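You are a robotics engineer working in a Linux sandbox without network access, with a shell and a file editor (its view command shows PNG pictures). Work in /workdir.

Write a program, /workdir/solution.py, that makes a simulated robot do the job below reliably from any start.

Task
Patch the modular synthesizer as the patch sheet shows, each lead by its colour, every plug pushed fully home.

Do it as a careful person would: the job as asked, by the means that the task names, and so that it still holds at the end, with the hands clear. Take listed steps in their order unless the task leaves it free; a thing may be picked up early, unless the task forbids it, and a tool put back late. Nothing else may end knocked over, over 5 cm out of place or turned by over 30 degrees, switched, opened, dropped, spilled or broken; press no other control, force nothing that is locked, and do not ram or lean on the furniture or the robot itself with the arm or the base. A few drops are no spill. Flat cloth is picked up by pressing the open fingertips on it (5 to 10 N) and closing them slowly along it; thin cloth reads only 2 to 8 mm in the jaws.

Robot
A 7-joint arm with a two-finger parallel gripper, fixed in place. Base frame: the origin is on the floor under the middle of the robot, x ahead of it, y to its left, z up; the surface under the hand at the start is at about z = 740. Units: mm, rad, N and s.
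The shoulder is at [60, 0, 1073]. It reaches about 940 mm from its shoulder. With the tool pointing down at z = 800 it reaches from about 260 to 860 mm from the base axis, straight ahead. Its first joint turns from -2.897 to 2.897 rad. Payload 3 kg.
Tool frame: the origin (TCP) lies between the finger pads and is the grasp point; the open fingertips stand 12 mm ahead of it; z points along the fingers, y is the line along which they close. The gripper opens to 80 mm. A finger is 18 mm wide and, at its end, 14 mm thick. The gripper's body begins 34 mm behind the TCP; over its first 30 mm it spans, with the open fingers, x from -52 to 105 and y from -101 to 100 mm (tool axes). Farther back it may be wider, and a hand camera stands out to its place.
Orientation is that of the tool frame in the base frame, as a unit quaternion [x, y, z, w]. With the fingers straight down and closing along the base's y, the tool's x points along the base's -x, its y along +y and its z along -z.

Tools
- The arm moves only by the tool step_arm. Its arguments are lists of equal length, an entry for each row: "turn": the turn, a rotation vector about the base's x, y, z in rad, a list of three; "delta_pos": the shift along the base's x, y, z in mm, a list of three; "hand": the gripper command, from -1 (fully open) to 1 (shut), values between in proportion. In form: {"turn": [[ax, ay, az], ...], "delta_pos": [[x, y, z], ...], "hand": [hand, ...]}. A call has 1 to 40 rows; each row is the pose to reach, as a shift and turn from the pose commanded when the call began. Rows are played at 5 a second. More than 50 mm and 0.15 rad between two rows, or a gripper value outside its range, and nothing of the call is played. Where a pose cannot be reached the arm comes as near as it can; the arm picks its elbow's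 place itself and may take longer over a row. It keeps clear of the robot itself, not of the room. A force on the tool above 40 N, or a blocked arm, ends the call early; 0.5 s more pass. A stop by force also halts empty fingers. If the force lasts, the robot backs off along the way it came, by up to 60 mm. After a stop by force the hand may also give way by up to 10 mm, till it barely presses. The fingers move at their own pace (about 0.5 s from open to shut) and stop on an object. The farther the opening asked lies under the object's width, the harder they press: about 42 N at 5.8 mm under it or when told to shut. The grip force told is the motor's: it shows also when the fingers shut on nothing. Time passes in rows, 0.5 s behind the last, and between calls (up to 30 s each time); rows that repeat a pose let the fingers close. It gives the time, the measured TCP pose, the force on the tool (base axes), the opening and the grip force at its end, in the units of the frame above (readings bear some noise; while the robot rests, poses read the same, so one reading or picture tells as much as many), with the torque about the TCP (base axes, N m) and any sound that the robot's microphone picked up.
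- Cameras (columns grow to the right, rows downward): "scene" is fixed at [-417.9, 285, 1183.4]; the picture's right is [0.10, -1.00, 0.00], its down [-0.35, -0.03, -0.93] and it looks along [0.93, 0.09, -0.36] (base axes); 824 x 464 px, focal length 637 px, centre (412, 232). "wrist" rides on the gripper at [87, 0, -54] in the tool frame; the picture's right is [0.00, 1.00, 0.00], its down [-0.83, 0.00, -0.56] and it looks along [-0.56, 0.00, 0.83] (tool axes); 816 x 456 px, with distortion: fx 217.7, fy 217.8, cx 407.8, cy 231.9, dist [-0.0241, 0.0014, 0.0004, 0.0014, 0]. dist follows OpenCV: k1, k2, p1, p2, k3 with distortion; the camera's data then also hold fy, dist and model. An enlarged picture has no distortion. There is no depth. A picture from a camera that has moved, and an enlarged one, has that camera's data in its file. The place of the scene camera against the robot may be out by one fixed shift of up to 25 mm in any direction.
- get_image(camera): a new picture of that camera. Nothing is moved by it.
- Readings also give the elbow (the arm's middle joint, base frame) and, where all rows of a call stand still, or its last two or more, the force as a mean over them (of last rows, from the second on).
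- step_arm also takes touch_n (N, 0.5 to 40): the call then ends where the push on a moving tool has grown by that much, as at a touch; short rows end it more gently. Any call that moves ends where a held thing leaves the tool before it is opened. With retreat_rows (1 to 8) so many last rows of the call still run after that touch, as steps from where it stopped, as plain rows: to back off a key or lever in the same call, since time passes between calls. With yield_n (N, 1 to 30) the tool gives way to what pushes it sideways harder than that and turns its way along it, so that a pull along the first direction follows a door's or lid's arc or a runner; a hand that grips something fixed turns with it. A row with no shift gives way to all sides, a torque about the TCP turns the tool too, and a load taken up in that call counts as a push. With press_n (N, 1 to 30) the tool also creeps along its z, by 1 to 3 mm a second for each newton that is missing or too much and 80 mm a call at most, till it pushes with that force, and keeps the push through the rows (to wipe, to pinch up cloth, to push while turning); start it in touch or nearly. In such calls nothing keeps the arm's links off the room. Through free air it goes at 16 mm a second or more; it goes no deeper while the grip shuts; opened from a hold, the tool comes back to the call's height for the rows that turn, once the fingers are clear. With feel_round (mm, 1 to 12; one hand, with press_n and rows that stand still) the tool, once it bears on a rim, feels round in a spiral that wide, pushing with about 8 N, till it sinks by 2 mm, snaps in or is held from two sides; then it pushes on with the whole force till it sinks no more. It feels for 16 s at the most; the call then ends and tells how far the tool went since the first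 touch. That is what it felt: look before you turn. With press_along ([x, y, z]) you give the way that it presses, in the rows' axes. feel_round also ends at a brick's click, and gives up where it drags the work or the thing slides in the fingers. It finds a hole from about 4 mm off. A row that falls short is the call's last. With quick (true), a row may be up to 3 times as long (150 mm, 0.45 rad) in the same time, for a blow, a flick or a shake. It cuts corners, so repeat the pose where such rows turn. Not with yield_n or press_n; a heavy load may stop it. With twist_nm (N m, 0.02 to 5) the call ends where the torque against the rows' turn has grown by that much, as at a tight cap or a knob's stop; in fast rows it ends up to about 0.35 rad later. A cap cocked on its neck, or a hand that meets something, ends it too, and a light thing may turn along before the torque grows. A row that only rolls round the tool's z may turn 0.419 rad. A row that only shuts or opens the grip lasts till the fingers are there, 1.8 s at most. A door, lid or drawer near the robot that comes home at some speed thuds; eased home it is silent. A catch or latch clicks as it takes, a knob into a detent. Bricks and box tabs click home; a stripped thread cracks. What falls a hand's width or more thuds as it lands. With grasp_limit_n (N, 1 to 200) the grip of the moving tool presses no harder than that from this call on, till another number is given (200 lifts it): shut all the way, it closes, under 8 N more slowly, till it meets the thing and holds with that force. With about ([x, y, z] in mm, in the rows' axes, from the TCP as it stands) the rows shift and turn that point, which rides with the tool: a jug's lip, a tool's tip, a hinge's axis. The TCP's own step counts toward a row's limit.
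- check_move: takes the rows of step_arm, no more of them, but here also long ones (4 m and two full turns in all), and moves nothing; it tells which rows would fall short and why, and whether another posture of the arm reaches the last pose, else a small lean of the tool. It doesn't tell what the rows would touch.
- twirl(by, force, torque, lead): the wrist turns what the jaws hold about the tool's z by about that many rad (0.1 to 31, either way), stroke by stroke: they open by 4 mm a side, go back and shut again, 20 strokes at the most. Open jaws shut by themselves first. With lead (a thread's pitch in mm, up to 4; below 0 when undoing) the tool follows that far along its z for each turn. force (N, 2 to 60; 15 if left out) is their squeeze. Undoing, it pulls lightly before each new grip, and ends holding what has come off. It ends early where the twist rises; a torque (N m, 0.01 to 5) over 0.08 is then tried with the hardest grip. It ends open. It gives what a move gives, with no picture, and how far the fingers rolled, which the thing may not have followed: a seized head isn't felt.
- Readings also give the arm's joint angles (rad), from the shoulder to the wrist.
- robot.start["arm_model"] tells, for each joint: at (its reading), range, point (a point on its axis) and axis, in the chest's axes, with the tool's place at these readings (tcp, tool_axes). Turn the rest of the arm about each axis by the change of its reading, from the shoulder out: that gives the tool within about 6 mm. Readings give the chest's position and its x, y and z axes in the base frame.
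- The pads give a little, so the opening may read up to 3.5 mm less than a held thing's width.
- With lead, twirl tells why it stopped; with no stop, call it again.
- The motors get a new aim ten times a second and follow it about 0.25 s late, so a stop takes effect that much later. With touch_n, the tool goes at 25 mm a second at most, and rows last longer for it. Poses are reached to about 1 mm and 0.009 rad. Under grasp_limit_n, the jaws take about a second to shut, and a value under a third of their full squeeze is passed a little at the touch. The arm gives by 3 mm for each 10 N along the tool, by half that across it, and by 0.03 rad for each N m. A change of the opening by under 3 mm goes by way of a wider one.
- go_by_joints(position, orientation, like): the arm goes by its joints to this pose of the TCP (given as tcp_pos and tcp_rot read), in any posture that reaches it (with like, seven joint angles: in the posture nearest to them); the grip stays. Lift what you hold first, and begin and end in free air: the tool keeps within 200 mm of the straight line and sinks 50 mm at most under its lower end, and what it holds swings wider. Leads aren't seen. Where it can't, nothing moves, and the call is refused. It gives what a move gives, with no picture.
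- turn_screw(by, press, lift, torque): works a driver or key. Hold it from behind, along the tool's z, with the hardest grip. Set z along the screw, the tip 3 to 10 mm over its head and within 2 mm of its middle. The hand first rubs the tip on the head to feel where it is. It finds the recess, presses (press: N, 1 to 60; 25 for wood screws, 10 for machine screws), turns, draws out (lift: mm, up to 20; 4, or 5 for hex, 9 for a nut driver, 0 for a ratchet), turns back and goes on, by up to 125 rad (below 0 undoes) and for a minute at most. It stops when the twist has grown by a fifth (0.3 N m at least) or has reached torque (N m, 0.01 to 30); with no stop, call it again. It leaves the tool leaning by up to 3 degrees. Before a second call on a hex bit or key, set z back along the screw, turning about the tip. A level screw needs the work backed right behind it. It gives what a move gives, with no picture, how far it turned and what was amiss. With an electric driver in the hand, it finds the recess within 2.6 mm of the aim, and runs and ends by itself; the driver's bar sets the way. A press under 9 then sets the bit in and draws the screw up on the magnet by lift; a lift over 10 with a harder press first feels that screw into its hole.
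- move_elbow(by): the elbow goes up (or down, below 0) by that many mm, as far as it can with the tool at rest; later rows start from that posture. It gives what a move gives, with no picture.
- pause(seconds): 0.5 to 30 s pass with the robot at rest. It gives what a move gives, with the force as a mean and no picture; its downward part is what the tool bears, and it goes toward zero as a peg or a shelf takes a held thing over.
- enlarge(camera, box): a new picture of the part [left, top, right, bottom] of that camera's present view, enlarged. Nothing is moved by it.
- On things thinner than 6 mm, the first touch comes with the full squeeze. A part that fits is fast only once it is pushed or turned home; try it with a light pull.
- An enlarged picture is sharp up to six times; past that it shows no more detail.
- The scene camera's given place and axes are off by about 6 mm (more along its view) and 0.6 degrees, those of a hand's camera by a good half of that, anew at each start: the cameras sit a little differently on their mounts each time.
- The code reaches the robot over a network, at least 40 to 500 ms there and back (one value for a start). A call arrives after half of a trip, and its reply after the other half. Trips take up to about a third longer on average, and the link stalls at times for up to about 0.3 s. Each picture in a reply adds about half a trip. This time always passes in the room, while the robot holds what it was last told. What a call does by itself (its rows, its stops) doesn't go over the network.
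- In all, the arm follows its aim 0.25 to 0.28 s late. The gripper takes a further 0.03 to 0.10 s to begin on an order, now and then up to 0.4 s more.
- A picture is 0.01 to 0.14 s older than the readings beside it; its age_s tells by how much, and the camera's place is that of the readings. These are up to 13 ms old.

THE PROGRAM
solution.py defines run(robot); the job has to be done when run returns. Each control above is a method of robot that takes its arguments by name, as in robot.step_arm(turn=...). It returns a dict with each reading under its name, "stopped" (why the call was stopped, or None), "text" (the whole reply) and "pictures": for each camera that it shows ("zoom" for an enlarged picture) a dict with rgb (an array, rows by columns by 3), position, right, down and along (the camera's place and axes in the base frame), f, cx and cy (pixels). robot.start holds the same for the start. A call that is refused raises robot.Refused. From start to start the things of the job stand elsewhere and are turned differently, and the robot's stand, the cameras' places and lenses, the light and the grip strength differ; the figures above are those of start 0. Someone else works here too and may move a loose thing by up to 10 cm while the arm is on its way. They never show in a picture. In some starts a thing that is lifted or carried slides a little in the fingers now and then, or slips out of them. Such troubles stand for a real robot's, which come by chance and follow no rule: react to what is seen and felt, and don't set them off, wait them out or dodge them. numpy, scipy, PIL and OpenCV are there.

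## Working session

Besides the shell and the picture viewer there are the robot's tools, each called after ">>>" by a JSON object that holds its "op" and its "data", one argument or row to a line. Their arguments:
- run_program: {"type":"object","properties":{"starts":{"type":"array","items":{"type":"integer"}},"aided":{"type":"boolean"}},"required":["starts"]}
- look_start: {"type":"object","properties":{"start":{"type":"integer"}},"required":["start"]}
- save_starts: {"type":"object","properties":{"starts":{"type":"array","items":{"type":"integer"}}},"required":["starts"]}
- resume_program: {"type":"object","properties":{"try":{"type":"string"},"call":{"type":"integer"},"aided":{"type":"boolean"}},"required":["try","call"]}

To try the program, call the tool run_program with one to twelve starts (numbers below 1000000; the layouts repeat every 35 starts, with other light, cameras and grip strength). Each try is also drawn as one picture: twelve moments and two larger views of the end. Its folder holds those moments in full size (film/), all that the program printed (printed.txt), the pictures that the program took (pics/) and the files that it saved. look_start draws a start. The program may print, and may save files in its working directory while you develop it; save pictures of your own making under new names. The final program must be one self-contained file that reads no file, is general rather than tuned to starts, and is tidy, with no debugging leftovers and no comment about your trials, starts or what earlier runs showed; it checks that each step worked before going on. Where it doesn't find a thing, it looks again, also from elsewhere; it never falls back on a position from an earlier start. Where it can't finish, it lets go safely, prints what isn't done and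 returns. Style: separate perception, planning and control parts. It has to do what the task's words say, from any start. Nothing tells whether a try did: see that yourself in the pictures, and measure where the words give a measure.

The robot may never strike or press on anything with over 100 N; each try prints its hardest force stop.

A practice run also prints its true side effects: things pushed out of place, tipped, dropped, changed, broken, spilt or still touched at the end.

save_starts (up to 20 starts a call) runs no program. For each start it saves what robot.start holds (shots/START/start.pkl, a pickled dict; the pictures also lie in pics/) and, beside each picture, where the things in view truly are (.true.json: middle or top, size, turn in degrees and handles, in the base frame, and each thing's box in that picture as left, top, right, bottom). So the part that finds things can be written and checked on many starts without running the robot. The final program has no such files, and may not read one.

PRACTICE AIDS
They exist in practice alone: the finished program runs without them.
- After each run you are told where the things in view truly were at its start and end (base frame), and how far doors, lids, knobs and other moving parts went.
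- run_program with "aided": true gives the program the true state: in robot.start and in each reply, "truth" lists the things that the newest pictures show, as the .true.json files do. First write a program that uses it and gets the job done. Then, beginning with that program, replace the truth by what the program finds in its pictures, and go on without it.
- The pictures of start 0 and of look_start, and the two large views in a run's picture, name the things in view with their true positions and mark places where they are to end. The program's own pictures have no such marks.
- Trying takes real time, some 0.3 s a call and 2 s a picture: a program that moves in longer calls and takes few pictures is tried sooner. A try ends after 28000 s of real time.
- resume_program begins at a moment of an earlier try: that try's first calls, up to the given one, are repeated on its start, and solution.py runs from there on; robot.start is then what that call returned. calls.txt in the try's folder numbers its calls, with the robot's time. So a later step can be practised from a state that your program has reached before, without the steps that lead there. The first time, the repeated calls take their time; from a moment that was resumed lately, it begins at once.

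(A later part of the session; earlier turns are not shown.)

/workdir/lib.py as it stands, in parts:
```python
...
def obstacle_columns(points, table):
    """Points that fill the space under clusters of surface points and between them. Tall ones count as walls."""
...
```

View /workdir/v/x.png

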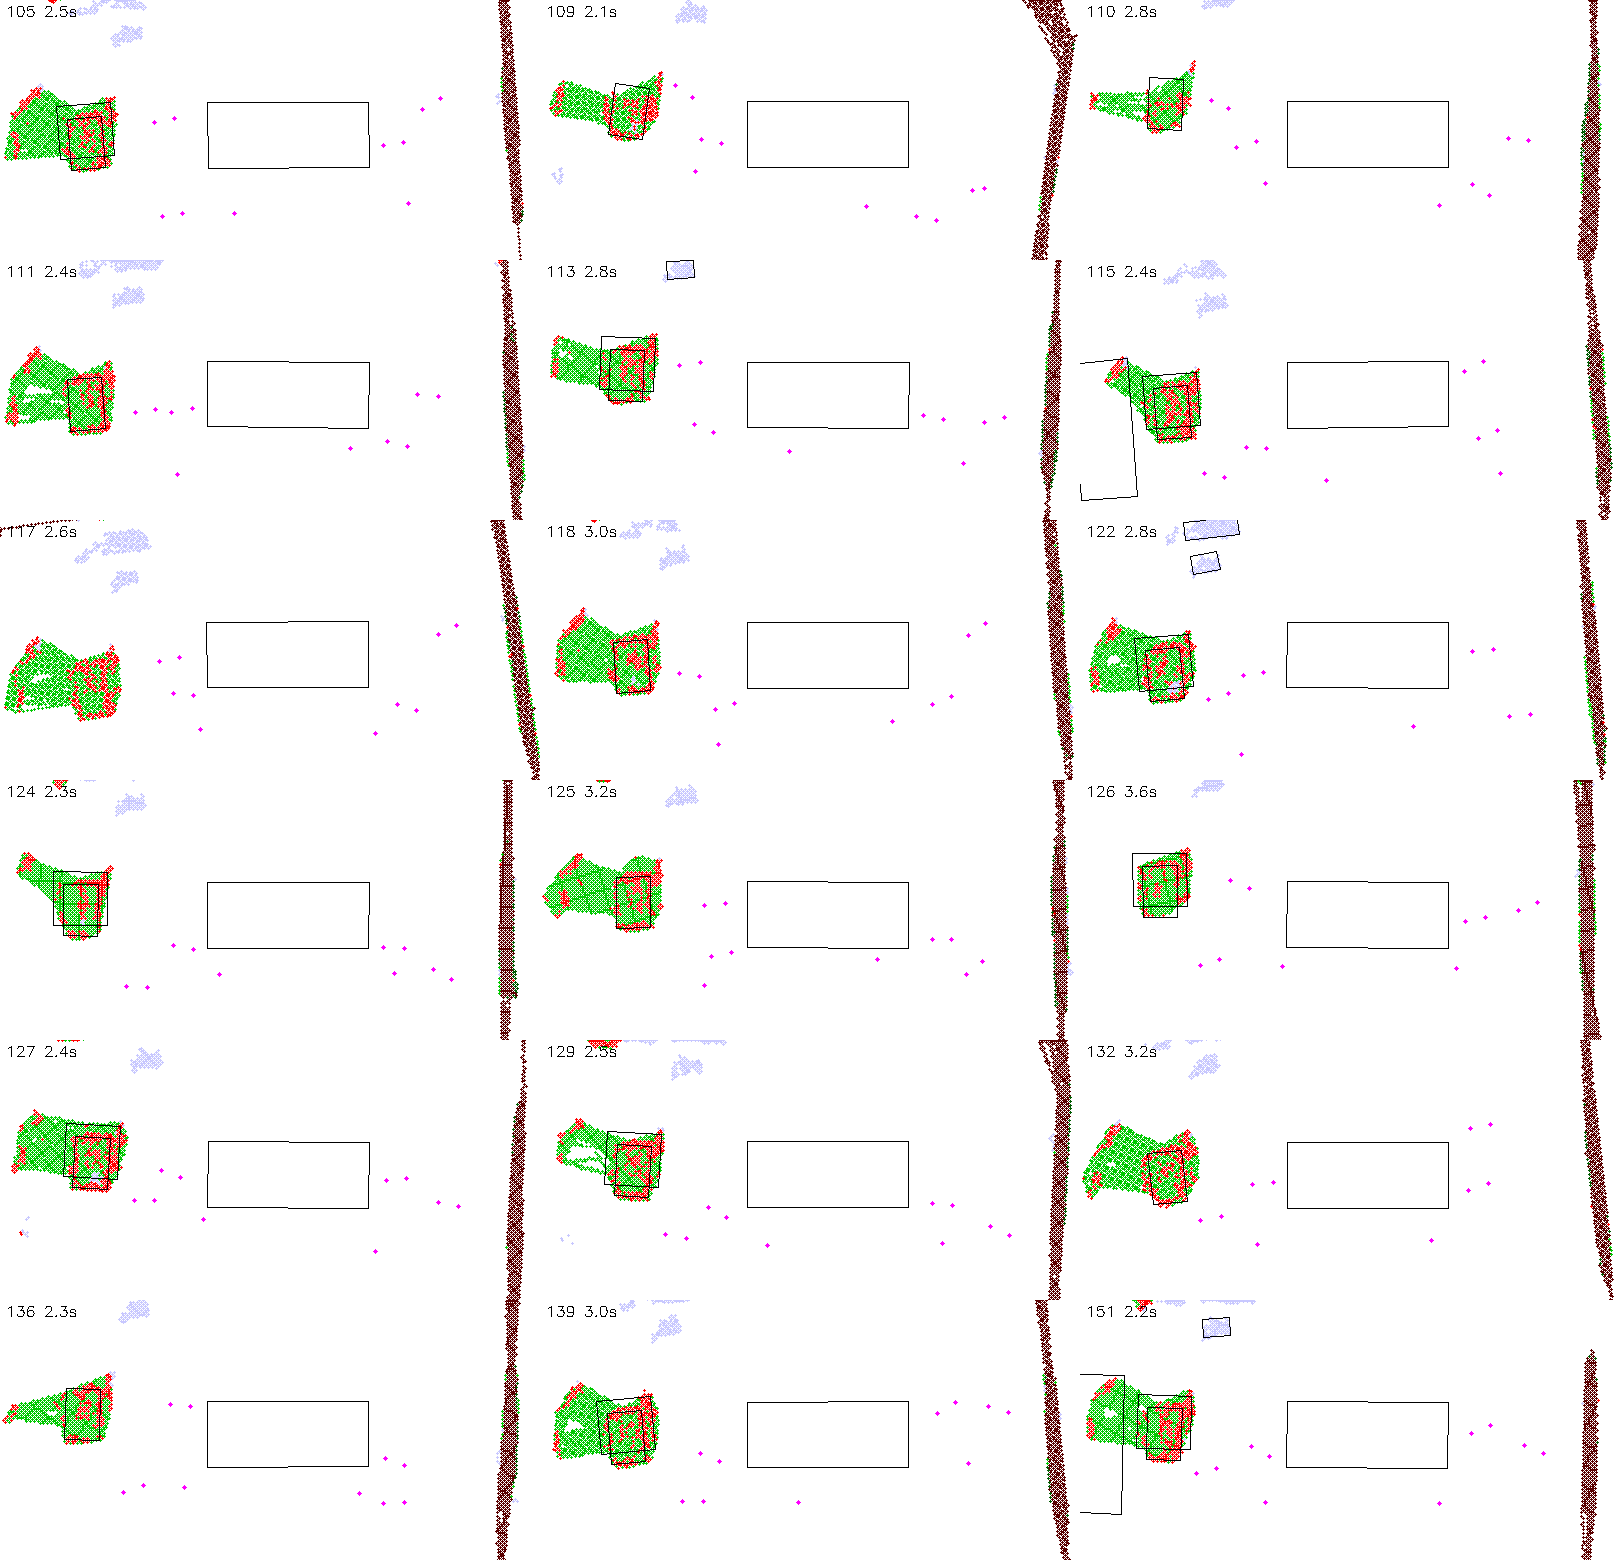

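```bash
cd /workdir; python3 -c "
from lib import *
print(obstacle_columns(np.zeros((0,3)),740.0)); rng=np.random.default_rng(0)
print(obstacle_columns(rng.normal(0,3,(400,3))+[0,0,770],740.0).shape, obstacle_columns(rng.normal(0,1,(400,3))+[0,0,900],740.0).shape)"; cat src/b_view.py src/c_panel.py src/c_sheet.py
```

```text
[[100000. 100000. 100000.]]
(55, 3) (76, 3)

# ======================================================================================
# Perception: pictures
# ======================================================================================


class View:
    """A picture with its camera. `mount` corrects the camera's stated place (shift, turn)."""

    def __init__(self, picture, mount=None):
        self.rgb = picture["rgb"]
        stated = np.column_stack([picture["right"], picture["down"], picture["along"]])
        self.stated = Pose(np.array(picture["position"], float), Rotation.from_matrix(stated).as_matrix())
        self.focal = np.array([picture["f"], picture.get("fy", picture["f"])], float)
        self.centre = np.array([picture["cx"], picture["cy"]], float) - 0.5
        self.dist = np.array(picture.get("dist", np.zeros(5)), float)
        self.size = np.array(self.rgb.shape[1::-1])
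        self.set_mount(np.zeros(6) if mount is None else mount)

    def set_mount(self, mount):
        self.pose = Pose(self.stated.out(mount[:3]), self.stated.R @ turn(mount[3:]))

    def project(self, points):
        """Pixels of points; those behind or far beside the camera land outside the picture."""
        local = self.pose.into(points)
        depth = np.maximum(local[..., 2], 1e-3)
        x, y = local[..., 0] / depth, local[..., 1] / depth
        r2 = np.minimum(x * x + y * y, 9.0)
        k1, k2, p1, p2, k3 = self.dist
        gain = 1 + r2 * (k1 + r2 * (k2 + r2 * k3))
        xy = np.clip(x * y, -9.0, 9.0)
        bent = np.stack([x * gain + 2 * p1 * xy + p2 * (r2 + 2 * np.minimum(x * x, 9.0)),
                         y * gain + 2 * p2 * xy + p1 * (r2 + 2 * np.minimum(y * y, 9.0))], -1)
        return np.clip(bent * self.focal + self.centre, -1e4, 1e4)

    def rays(self, pixels):
        pixels = np.asarray(pixels, float)
        matrix = np.array([[self.focal[0], 0, self.centre[0]], [0, self.focal[1], self.centre[1]], [0, 0, 1]])
        flat = cv2.undistortPoints(pixels.reshape(-1, 1, 2), matrix, self.dist).reshape(pixels.shape)
        rays = np.concatenate([flat, np.ones(flat.shape[:-1] + (1,))], -1) @ self.pose.R.T
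        return rays / np.linalg.norm(rays, axis=-1, keepdims=True)

    def on_plane(self, pixels, point, normal=UP):
        rays = self.rays(pixels)
        return self.pose.p + rays * (((point - self.pose.p) @ normal) / (rays @ normal))[..., None]

    def shows(self, pixels, margin=0):
        return np.all((pixels >= margin) & (pixels <= self.size - 1 - margin), axis=-1)

    def scale(self, points):
        """Pixels per mm at these points."""
        return self.focal[0] / np.maximum(self.pose.into(points)[..., 2], 1.0)

    def sample(self, image, points, outside=0):
        """Values of an image of this view at the pixels of points."""
        return pick(image, self.project(points), outside)


def pick(image, pixels, outside=0):
    """Interpolated values of an image at pixels of any shape (..., 2)."""
    flat = pixels.reshape(-1, 2).astype(np.float32)
    count = len(flat)
    block = np.zeros((-(-count // 1024) * 1024, 2), np.float32)
    block[:count] = flat
    values = cv2.remap(image, block.reshape(-1, 1024, 2), None, cv2.INTER_LINEAR,
                       borderMode=cv2.BORDER_CONSTANT, borderValue=(outside,) * 4)
    return values.reshape((-1,) + image.shape[2:])[:count].reshape(pixels.shape[:-1] + image.shape[2:])


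def plane_grid(pose, half_x, half_y, step):
    """Points of a frame's xy plane, as rows along y and columns along x."""
    xs = np.arange(-round(half_x / step), round(half_x / step) + 1) * step
    ys = np.arange(-round(half_y / step), round(half_y / step) + 1) * step
    x, y = np.meshgrid(xs, ys)
    return pose.out(np.stack([x, y, np.zeros_like(x)], -1))


def grey(rgb):
    return cv2.cvtColor(rgb, cv2.COLOR_RGB2GRAY).astype(np.float32)



def colour_map(rgb, gains, colour):
    """How much each pixel looks like this lead, from 0 to 1."""
    balanced = cv2.GaussianBlur(rgb.astype(np.float32), (0, 0), 0.6) * gains.astype(np.float32)
    red, green, blue = cv2.split(balanced)
    top = np.maximum(np.maximum(red, green), blue)
    saturation = (top - np.minimum(np.minimum(red, green), blue)) / (top + 8)
    hue = np.degrees(np.arctan2(0.866 * (green - blue), red - (green + blue) / 2))
    own_hue, hue_range, least = COLOURS[colour]
    off = np.abs((hue - own_hue + 180) % 360 - 180)
    return np.clip((saturation - least) / 0.2 + 0.5, 0, 1) * np.clip((hue_range - off) / 5 + 0.5, 0, 1)

# ======================================================================================
# Perception: the synthesizer
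# ======================================================================================


def flat_pose(x, y, z, yaw):
    return Pose(np.array([x, y, z], float), turn(UP * yaw))


def panel_template(step):
    """The panel's pattern of light and dark modules in their dark case."""
    local = plane_grid(flat_pose(0, 0, 0, 0), CASE_HALF[0], PANEL_HALF_DEPTH + 5, step)
    module = np.floor(local[..., 0] / MODULE_PITCH + MODULES / 2).astype(int)
    inside = (module >= 0) & (module < MODULES) & (np.abs(local[..., 1]) < PANEL_HALF_DEPTH)
    shade = np.where(inside, np.take(MODULE_SHADES, module, mode="clip"), 0.22)
    return cv2.GaussianBlur(shade.astype(np.float32), (0, 0), 3.0 / step)


def match_panel(view, around, reach, yaws, step):
    """The best match of the panel's pattern near a point of its plane: (score, pose)."""
    template, shades = panel_template(step), grey(view.rgb)
    best = (-1.0, None)
    for yaw in yaws:
        grid = plane_grid(flat_pose(*around, yaw), reach + CASE_HALF[0], reach + CASE_HALF[1], step)
        plan = cv2.GaussianBlur(view.sample(shades, grid, float(shades.mean())), (0, 0), 3.0 / step)
        scores = cv2.matchTemplate(plan, template, cv2.TM_CCOEFF_NORMED)
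        _, score, _, (col, row) = cv2.minMaxLoc(scores)
        if score > best[0]:
            middle = grid[row + template.shape[0] // 2, col + template.shape[1] // 2]
            best = (score, flat_pose(*middle, yaw))
    return best


def yaw_of(pose):
    return float(np.arctan2(pose.R[1, 0], pose.R[0, 0]))


def find_panel(view, around, reach):
    """The panel's rough pose in one view: (score, pose). Its front faces the robot's side."""
    facing = np.arctan2(around[1], around[0]) - np.pi / 2
    _, rough = match_panel(view, around, reach, facing + np.radians(np.arange(-90, 91, 6)), 6.0)
    return max((match_panel(view, rough.p + UP * lift, 45.0, yaw_of(rough) + np.radians(np.arange(-5, 5.1, 1.0)), 2.0)
                for lift in (-8.0, 0.0, 8.0)), key=lambda match: match[0])


def jack_pixels(view, panel, reach):
    """The jacks that a view shows within `reach` of where they are expected: (indices, pixels)."""
    step, span = 0.25, 9.5
    radius = np.linalg.norm(plane_grid(flat_pose(0, 0, 0, 0), span, span, step), axis=-1)
    ring = np.exp(-0.5 * ((radius - 7.2) / 0.45) ** 2)
    hole = 1 / (1 + np.exp((radius - 2.1) / 0.3))
    shades = grey(view.rgb)
    found, pixels = [], []
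    for index, jack in enumerate(JACKS):
        at = panel.out(jack)
        grid = plane_grid(Pose(at, panel.R), span + reach, span + reach, step)
        if not view.shows(view.project(at), 12 * view.scale(at)):
            continue
        dark_module = MODULE_SHADES[index // ROWS] < 0.5
        template = (1.5 * ring - 0.6 * hole if dark_module else -0.5 * ring - hole).astype(np.float32)
        scores = cv2.matchTemplate(view.sample(shades, grid), template, cv2.TM_CCOEFF_NORMED)
        _, score, _, (col, row) = cv2.minMaxLoc(scores)
        if score < 0.55 or not (0 < col < scores.shape[1] - 1 and 0 < row < scores.shape[0] - 1):
            continue
        peak = np.array([col + peak_offset(scores[row, col - 1:col + 2]), row + peak_offset(scores[row - 1:row + 2, col])])
        offset = (peak - (scores.shape[0] - 1) / 2) * step
        found.append(index)
        pixels.append(view.project(panel.out(jack + [*offset, 0.0])))
    return np.array(found, int), np.array(pixels).reshape(-1, 2)


def peak_offset(three):
    left, middle, right = three
    return 0.5 * (left - right) / np.minimum(left - 2 * middle + right, -1e-9)



def jack_misses(view, panel, indices, pixels):
    """How far, in mm, the seen jacks lie from those of a panel at this pose."""
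    points = panel.out(JACKS[indices])
    return ((view.project(points) - pixels) / view.scale(points)[:, None]).ravel()


def calibrate(views, panel):
    """Fits the panel's pose and the hand camera's mount to the jacks in several views.

    Gives both, and the median miss in mm.
    """
    def misses(x):
        for view in views:
            view.set_mount(x[4:])
        return np.concatenate([jack_misses(view, flat_pose(*x[:4]), *seen) for view, seen in zip(views, sightings)]
                              + [0.02 * x[4:7], 10.0 * x[7:]])

    x = np.r_[panel.p, yaw_of(panel), np.zeros(6)]
    sightings = [jack_pixels(view, panel, 13.0) for view in views]
    for _ in range(2):
        if sum(len(indices) >= 3 for indices, _ in sightings) < 3:
            return panel, np.zeros(6), np.inf
        x = least_squares(misses, x, loss="cauchy", f_scale=0.4, x_scale=[1, 1, 1, 0.005] + [1] * 3 + [0.005] * 3).x
        miss = float(np.median(np.abs(misses(x))))
        sightings = [jack_pixels(view, flat_pose(*x[:4]), 4.0) for view in views]
    return flat_pose(*x[:4]), x[4:], miss


def track_panel(view, panel, reach=5.0):
    """The panel slid on the table to where this view shows its jacks, or None if it shows too few."""
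    indices, pixels = jack_pixels(view, panel, reach)
    if not len(indices):
        return None
    seen = panel.into(view.on_plane(pixels, panel.p))[:, :2]
    own = JACKS[indices, :2]
    offsets = seen - own
    agree = np.linalg.norm(offsets[:, None] - offsets[None], axis=-1) < 0.8 + 0.015 * np.linalg.norm(own[:, None] - own[None], axis=-1)
    group = agree[np.argmax(agree.sum(1))]
    if group.sum() < len(indices) / 2 or (group.sum() == 1 and np.linalg.norm(offsets[group]) > 2.5):
        return None
    centre = own[group].mean(0)
    arms, shifts = own[group] - centre, offsets[group] - offsets[group].mean(0)
    angle = np.sum(arms[:, 0] * shifts[:, 1] - arms[:, 1] * shifts[:, 0]) / (np.sum(arms ** 2) + 60.0 ** 2)
    return Pose.placing([*centre, 0.0], panel.out([*seen[group].mean(0), 0.0]), panel.R @ turn(UP * angle))


def white_gains(view, panel):
    """Gains that make the light modules grey."""
    x, y = np.meshgrid(np.linspace(-28, 28, 15), np.linspace(-55, 25, 15))
    points = np.concatenate([np.stack([x + (m - 2) * MODULE_PITCH, y, 0 * x], -1).reshape(-1, 3) for m in (0, 2)])
    pixels = view.project(panel.out(points))
    colour = np.median(pick(view.rgb, pixels[view.shows(pixels)]), axis=0)
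    return colour.mean() / colour


# ======================================================================================
# Perception: the patch sheet
# ======================================================================================


def sheet_face(foot):
    """The frame of the printed face of a sheet whose foot has this pose."""
    return Pose(foot.p, foot.R @ turn([SHEET_SLOPE, 0.0, 0.0]))


def find_sheet(view, gains, panel):
    """The pose of the sheet's foot on the table behind the panel, from its coloured marks."""
    coloured = np.max([colour_map(view.rgb, gains, colour) for colour in COLOURS], axis=0)
    coloured = cv2.GaussianBlur(coloured, (0, 0), 4.0) - cv2.GaussianBlur(coloured, (0, 0), 14.0)
    marks = np.vstack([SHEET_JACKS, SHEET_BARS - [17, 0, 0], SHEET_BARS + [17, 0, 0]])

    def foot(x):
        return flat_pose(*panel.out([x[0], x[1], -PANEL_HEIGHT]), yaw_of(panel) + x[2] / 200)

    places = np.stack(np.meshgrid(np.arange(-200, 201, 6.0), np.arange(60, 330, 6.0), [0.0]), -1).reshape(-1, 3)
    trials = []
    for swing in np.arange(-150, 151, 8.0):
        points = (places @ panel.R.T)[:, None] + sheet_face(foot([0, 0, swing])).out(marks)
        scores = view.sample(coloured, points).sum(1)
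        trials.append((scores.max(), [*places[scores.argmax(), :2], swing]))
    start = np.array(max(trials)[1])
    fit = minimize(lambda x: -view.sample(coloured, sheet_face(foot(x)).out(marks)).sum(), start, method="Nelder-Mead",
                   options=dict(initial_simplex=start + np.vstack([np.zeros(3), 4 * np.eye(3)]), xatol=0.2, fatol=0.01))
    return foot(fit.x)


def read_sheet(view, gains, foot):
    """The patch as {colour: its two jacks}, in the sheet's order; None unless all of it is legible."""
    spot = 4.0 * np.array([[0, 0, 0], [1, 1, 0], [1, -1, 0], [-1, 1, 0], [-1, -1, 0]]) / np.sqrt(2)
    face = sheet_face(foot)
    patch, lines = {}, {}
    for colour in COLOURS:
        shade = colour_map(view.rgb, gains, colour)
        discs = view.sample(shade, face.out(SHEET_JACKS[:, None] + spot)).mean(1)
        bars = view.sample(shade, face.out(SHEET_BARS[:, None] + spot * [4, 1, 1])).mean(1)
        if np.sum(discs > 0.65) != 2:
            return None
        patch[colour] = tuple(int(jack) for jack in np.flatnonzero(discs > 0.65))
        lines[colour] = int(bars.argmax()) if bars.max() > 0.4 else len(bars)
    return {colour: patch[colour] for colour in sorted(patch, key=lines.get)}
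```

```bash
cd /workdir; sed -n 35,217p src/d_plug.py
```

```text
def plug_outline(plug, eye):
    """The plug's outline seen from `eye`: points, points just outside them, and their part's name."""
    towards = eye - plug.middle
    near = unit(towards - plug.axis * (towards @ plug.axis))
    side = np.cross(plug.axis, near)
    distance = towards @ near
    points, outside, parts = [], [], []

    def flank(part, behind, radius):
        lean = np.clip(radius / distance, -1, 1) * np.ones_like(behind)
        for sign in (-1, 1):
            out = np.outer(lean, near) + np.outer(sign * np.sqrt(1 - lean ** 2), side)
            points.append(plug.at(behind) + out * np.reshape(radius, (-1, 1)))
            outside.append(out)
            parts.extend([part] * len(behind))

    def rim(part, behind, radius, way, angles):
        centre = plug.at(behind)
        view = unit(eye - centre)
        tilt = way * view @ plug.axis
        bulge = -np.sign(tilt) * near
        points.append(centre + radius * (np.outer(np.cos(angles), bulge) + np.outer(np.sin(angles), side)))
        ahead = unit(way * plug.axis - view * tilt)
        out = np.outer(np.cos(angles), ahead) + np.outer(abs(tilt) * np.sin(angles), side)
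        outside.append(out / np.linalg.norm(out, axis=1, keepdims=True))
        parts.extend([part] * len(angles))

    def crease(behind, radius, angles):
        if unit(plug.at(behind) - eye) @ plug.axis > -0.05:
            seen = "crease"
        else:
            seen = "hidden"
        points.append(plug.at(behind) + radius * (np.outer(np.cos(angles), near) + np.outer(np.sin(angles), side)))
        outside.append(np.outer(np.cos(angles), plug.axis) + np.outer(0.6 * np.sin(angles), side))
        parts.extend([seen] * len(angles))

    flank("barrel", np.linspace(PIN_LENGTH + 1.5, BARREL_END - 1.5, 24), BARREL_RADIUS)
    flank("tail", np.linspace(BARREL_END + 3, PLUG_LENGTH - 1.5, 4), np.interp(np.linspace(3, 8.5, 4), (0, 10), TAIL_RADII))
    flank("pin", np.linspace(2.5, 9.0, 6), PIN_RADIUS)
    rim("front", PIN_LENGTH + 0.1, BARREL_RADIUS - 0.3, 1, np.radians([-58, -50, -42, -34, -27, 27, 34, 42, 50, 58]))
    rim("back", BARREL_END - 0.1, BARREL_RADIUS - 0.3, -1, np.radians([-62, -55, 55, 62]))
    for behind, radius, _ in CREASES:
        crease(behind, radius, np.radians(np.linspace(-28, 28, 7)))
    return np.vstack(points), np.vstack(outside), np.array(parts)


def find_edges(view, shade, plug, reach):
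    """Searches across the expected outline, by colour, or within a short reach by contrast.

    Gives the edges' pixels, the outline's normals there, and how clear each edge is.
    """
    points, outside, parts = plug_outline(plug, view.pose.p)
    pixels = view.project(points)
    normals = view.project(points + 0.1 * outside) - pixels
    normals /= np.linalg.norm(normals, axis=1, keepdims=True) + 1e-9
    scale = float(view.scale(plug.middle))
    span = max(reach * scale, 1.6)
    offsets = np.arange(-np.ceil(span * 2), np.ceil(span * 2) + 1) / 2
    line = pixels[:, None] + offsets[None, :, None] * normals[:, None]
    step = normals[:, None]
    metal, creased = parts == "pin", parts == "crease"
    wide = max(1.0, 0.4 * scale)
    fall = pick(shade, line - wide * step) - pick(shade, line + wide * step)
    if reach > 1.0:
        strength = np.where(metal[:, None], 0.0, fall) / 0.3
    else:
        image = view.rgb.astype(np.float32)
        strength = np.linalg.norm(pick(image, line + 0.8 * step) - pick(image, line - 0.8 * step), axis=-1)
        coloured = pick(shade, pixels - max(2.0, 1.2 * scale) * normals) - pick(shade, pixels + max(2.0, 1.2 * scale) * normals)
        strength *= ((metal | (coloured > 0.3)) / np.clip(0.14 * pick(image, line).mean((1, 2)), 6.0, 14.0))[:, None]
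    if creased.any():
        across = max(1.2, 0.55 * scale) * step[creased]
        before, at, after = (np.log(pick(view.rgb, line[creased] + k * across).max(-1) + 8.0) for k in (-1, 0, 1))
        strength[creased] = ((before + after) / 2 - at) / 0.03
    strength = ndimage.gaussian_filter1d(strength, 1.0, axis=1) * (1 - 0.4 * (offsets / offsets[-1]) ** 2)
    best = np.clip(strength.argmax(1), 1, len(offsets) - 2)
    rows = np.arange(len(best))
    left, peak, right = (strength[rows, best + k] for k in (-1, 0, 1))
    shift = offsets[best] + 0.25 * (left - right) / np.minimum(left - 2 * peak + right, -1e-6)
    clear = (peak > 1) & (peak >= left) & (peak >= right) & view.shows(pixels, span + 2)
    return pixels + np.where(clear, shift, 0.0)[:, None] * normals, normals, clear & (parts != "hidden")


def fit_plug(views, shades, plug, prior, reaches=(4.0, 2.5, 1.5, 0.7, 0.4)):
    """Fits the plug's outline to the pictures; `prior` gives further residuals of a pose."""
    for reach in reaches:
        edges = [find_edges(view, shade, plug, reach) for view, shade in zip(views, shades)]
        across = axes(plug.axis, np.roll(plug.axis, 1) + [0.3, -0.2, 0.1])[:, :2]
        start = plug

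        def moved(x):
            axis = unit(start.axis + across @ x[3:] / 20)
            return Plug(start.middle + x[:3] + axis * PLUG_MIDDLE, axis)

        def misses(trial):
            return np.concatenate([((view.project(plug_outline(trial, view.pose.p)[0]) - pixels) * normals).sum(1)[clear]
                                   / view.scale(start.middle) for view, (pixels, normals, clear) in zip(views, edges)])

        fit = least_squares(lambda x: np.r_[misses(moved(x)), prior(moved(x)), 0.003 * x], np.zeros(5),
                            loss="soft_l1", f_scale=reach / 6, max_nfev=8)
        plug = moved(fit.x)
    showing = sum(np.sum(plug_outline(plug, view.pose.p)[2] != "hidden") for view in views)
    plug.support = float(np.sum(np.abs(misses(plug)) < 0.45) / showing)
    return plug



def plug_likeness(view, shade, middles, ways):
    """How well plugs with these middles and axes would explain a colour map: up to 1."""
    side = np.cross(ways, view.pose.p - middles)
    side /= np.linalg.norm(side, axis=-1, keepdims=True) + 1e-9

    def coloured(along, across):
        places = np.array(list(itertools.product(along, across)), float)
        points = middles[:, None] + places[:, :1] * ways[:, None] + places[:, 1:] * side[:, None]
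        return view.sample(shade, points).mean(1)

    barrel, tail = coloured((-11, -5, 5, 11), (-3.5, 0, 3.5)), coloured((-17, -21, -26), (0,))
    beside = 0.7 * coloured((-9, 0, 9), (-8, 8)) + 0.3 * coloured((-22,), (-6.5, 6.5))
    return barrel * (0.65 + 0.35 * tail) - 0.8 * beside - 0.6 * coloured((19, 24), (0,))


def best_two(values):
    """The second best of what several views say, so that two agree and the rest may be blind."""
    return np.sort(values, axis=0)[-min(2, len(values))]


def colour_seeds(views, shades, table, around, reach, heights):
    """Points near `around` where two views show a spot of colour as wide as a plug, the fullest first."""
    seeds, fullness = [], []
    for height in heights:
        grid = plane_grid(flat_pose(around[0], around[1], table + height, 0.0), reach, reach, 2.0)
        plans = [view.sample(shade, grid) for view, shade in zip(views, shades)]
        full = best_two([cv2.GaussianBlur(plan, (0, 0), 1.5) - 0.6 * cv2.GaussianBlur(plan, (0, 0), 6.0) for plan in plans])
        seeds.append(grid[full > 0.33])
        fullness.append(full[full > 0.33])
    return np.vstack(seeds)[np.argsort(-np.concatenate(fullness))]


def spot_plugs(views, shades, seeds, floor):
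    """Rough poses of loose plugs with their middles at seeds; `floor` gives the height under a point."""
    ways = np.array([heading(yaw) * np.cos(dip) - UP * np.sin(dip)
                     for dip in np.radians([-30, -15, 0, 15, 30, 50, 72]) for yaw in np.radians(np.arange(0, 360, 12))])
    above = np.repeat([seed[2] - floor(seed) for seed in seeds], len(ways))
    middles, ways = np.repeat(seeds, len(ways), axis=0), np.tile(ways, (len(seeds), 1))
    hovering = above + np.minimum(25 * ways[:, 2], -16 * ways[:, 2]) - 5.5
    middles, ways, hovering = middles[hovering > -7], ways[hovering > -7], hovering[hovering > -7]
    if not len(middles):
        return []
    scores = best_two([plug_likeness(view, shade, middles, ways) for view, shade in zip(views, shades)])
    scores -= 0.1 * np.abs(ways[:, 2]) + np.clip(hovering / 100, 0, 0.15)
    pixels = [view.project(middles) for view in views]
    plugs = []
    while scores.max() > 0.45 and len(plugs) < 4:
        best = scores.argmax()
        plugs.append(Plug(middles[best] + ways[best] * PLUG_MIDDLE, ways[best]))
        for view, seen in zip(views, pixels):
            line = view.project(plugs[-1].at(np.linspace(10, 48, 12)))
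            scores[cKDTree(line).query(seen)[0] < 6 * view.scale(middles[best])] = 0
    return plugs


def measure_loose(views, shades, plug, floor):
    """Refines a loose plug's pose; it does not sink into what it lies on, and is inclined to rest on it."""
    def resting(trial):
        above = trial.at(np.array([PIN_LENGTH, BARREL_END]))[:, 2] - floor - BARREL_RADIUS
        return np.r_[10 * np.minimum(above, 0.0), 0.7 * np.tanh(above / 1.5)]

    return fit_plug(views, shades, plug, resting)


def lead_points(views, shades, table, around, reach, heights, step):
    """Points near `around` where two views show a lead."""
    grids = np.array([plane_grid(flat_pose(around[0], around[1], table + height, 0.0), reach, reach, step) for height in heights])
    return grids[best_two([view.sample(shade, grids) for view, shade in zip(views, shades)]) > 0.5]


def without(view, shade, plug):
    """A colour map with this plug rubbed out."""
    points, outside, _ = plug_outline(plug, view.pose.p)
    return cv2.fillConvexPoly(shade.copy(), cv2.convexHull(view.project(points + 1.2 * outside).round().astype(np.int32)), 0.0)
```

```bash
cd /workdir; ls; ls src dev; wc -l src/*.py solution.py
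```

```text
dev
lib.py
pics
runs
shots
solution.py
src
start0
v
dev:
_state.py
b.sh
base.py
build.sh
cal10.pkl
cal13.pkl
cal19.pkl
cal20.pkl
cal23.pkl
cal30.pkl
cal33.pkl
cal4.pkl
cal8.pkl
cal9.pkl
calb10.pkl
calb11.pkl
calb19.pkl
calb20.pkl
calb27.pkl
calb30.pkl
calb33.pkl
calb8.pkl
calls.py
e1.py
e2.py
e3.py
e4.py
e5.py
e6.py
e7.py
off.py
p.sh
rec.py
resume.py
rough.json
s.py
seat.pkl
seat2.pkl
sheet10.pkl
sheet13.pkl
sheet19.pkl
sheet20.pkl
sheet23.pkl
sheet30.pkl
sheet33.pkl
sheet4.pkl
sheet8.pkl
sheet9.pkl
src_041
src_1745
src_1835
src_1945
src_bak_020
sub.py
surf.pkl
surf_039_start105.npy
surf_039_start109.npy
surf_039_start110.npy
surf_039_start111.npy
surf_039_start113.npy
surf_039_start115.npy
surf_040_start117.npy
surf_040_start118.npy
surf_040_start122.npy
surf_040_start124.npy
surf_040_start125.npy
surf_040_start126.npy
surf_041_start127.npy
surf_041_start129.npy
surf_041_start132.npy
surf_041_start136.npy
surf_041_start139.npy
surf_041_start151.npy
sv.py
t_40.py
t_cal.py
t_cal2.py
t_cal3.py
t_chk.py
t_cl.py
t_cm.py
t_col.py
t_cross.py
t_dist.py
t_edge.py
t_feed.py
t_feed2.py
t_g.py
t_gap.py
t_grasp.py
t_h2.py
t_h3.py
t_h4.py
t_h5.py
t_h6.py
t_held.py
t_held2.py
t_hv.py
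t_ins.py
t_ins2.py
t_insp.py
t_j.py
t_lay.py
t_look.py
t_map.py
t_map2.py
t_mh.py
t_mh2.py
t_mh3.py
t_mh4.py
t_mh5.py
t_mh6.py
t_mv.py
t_p.py
t_panel.py
t_pics.py
t_pin.py
t_pin2.py
t_pins.py
t_plan.py
t_proud.py
t_pull.py
t_roll.py
t_room.py
t_seat.py
t_seat0.py
t_seat2.py
t_seat3.py
t_shape.py
t_sheet.py
t_sheet0.py
t_show.py
t_snap.py
t_spot.py
t_sup.py
t_surf.py
t_surf2.py
t_syn.py
t_track.py
t_view.py
t_view2.py
t_wall.py
t_z.py
tlist.py
tr.py
trace.py
truth.py
unused.py
util.py
x1.py
x2.py
x_land.py
x_pin.py

src:
a_geom.py
b_view.py
c_panel.py
c_sheet.py
d_plug.py
e_room.py
k_room.py
l_grasp.py
p_arm.py
p_eye.py
q_scout.py
r_job.py
   168 src/a_geom.py
    92 src/b_view.py
   131 src/c_panel.py
    47 src/c_sheet.py
   299 src/d_plug.py
    80 src/e_room.py
   153 src/k_room.py
   229 src/l_grasp.py
   113 src/p_arm.py
    28 src/p_eye.py
   226 src/q_scout.py
   470 src/r_job.py
  2037 solution.py
  4073 total
```

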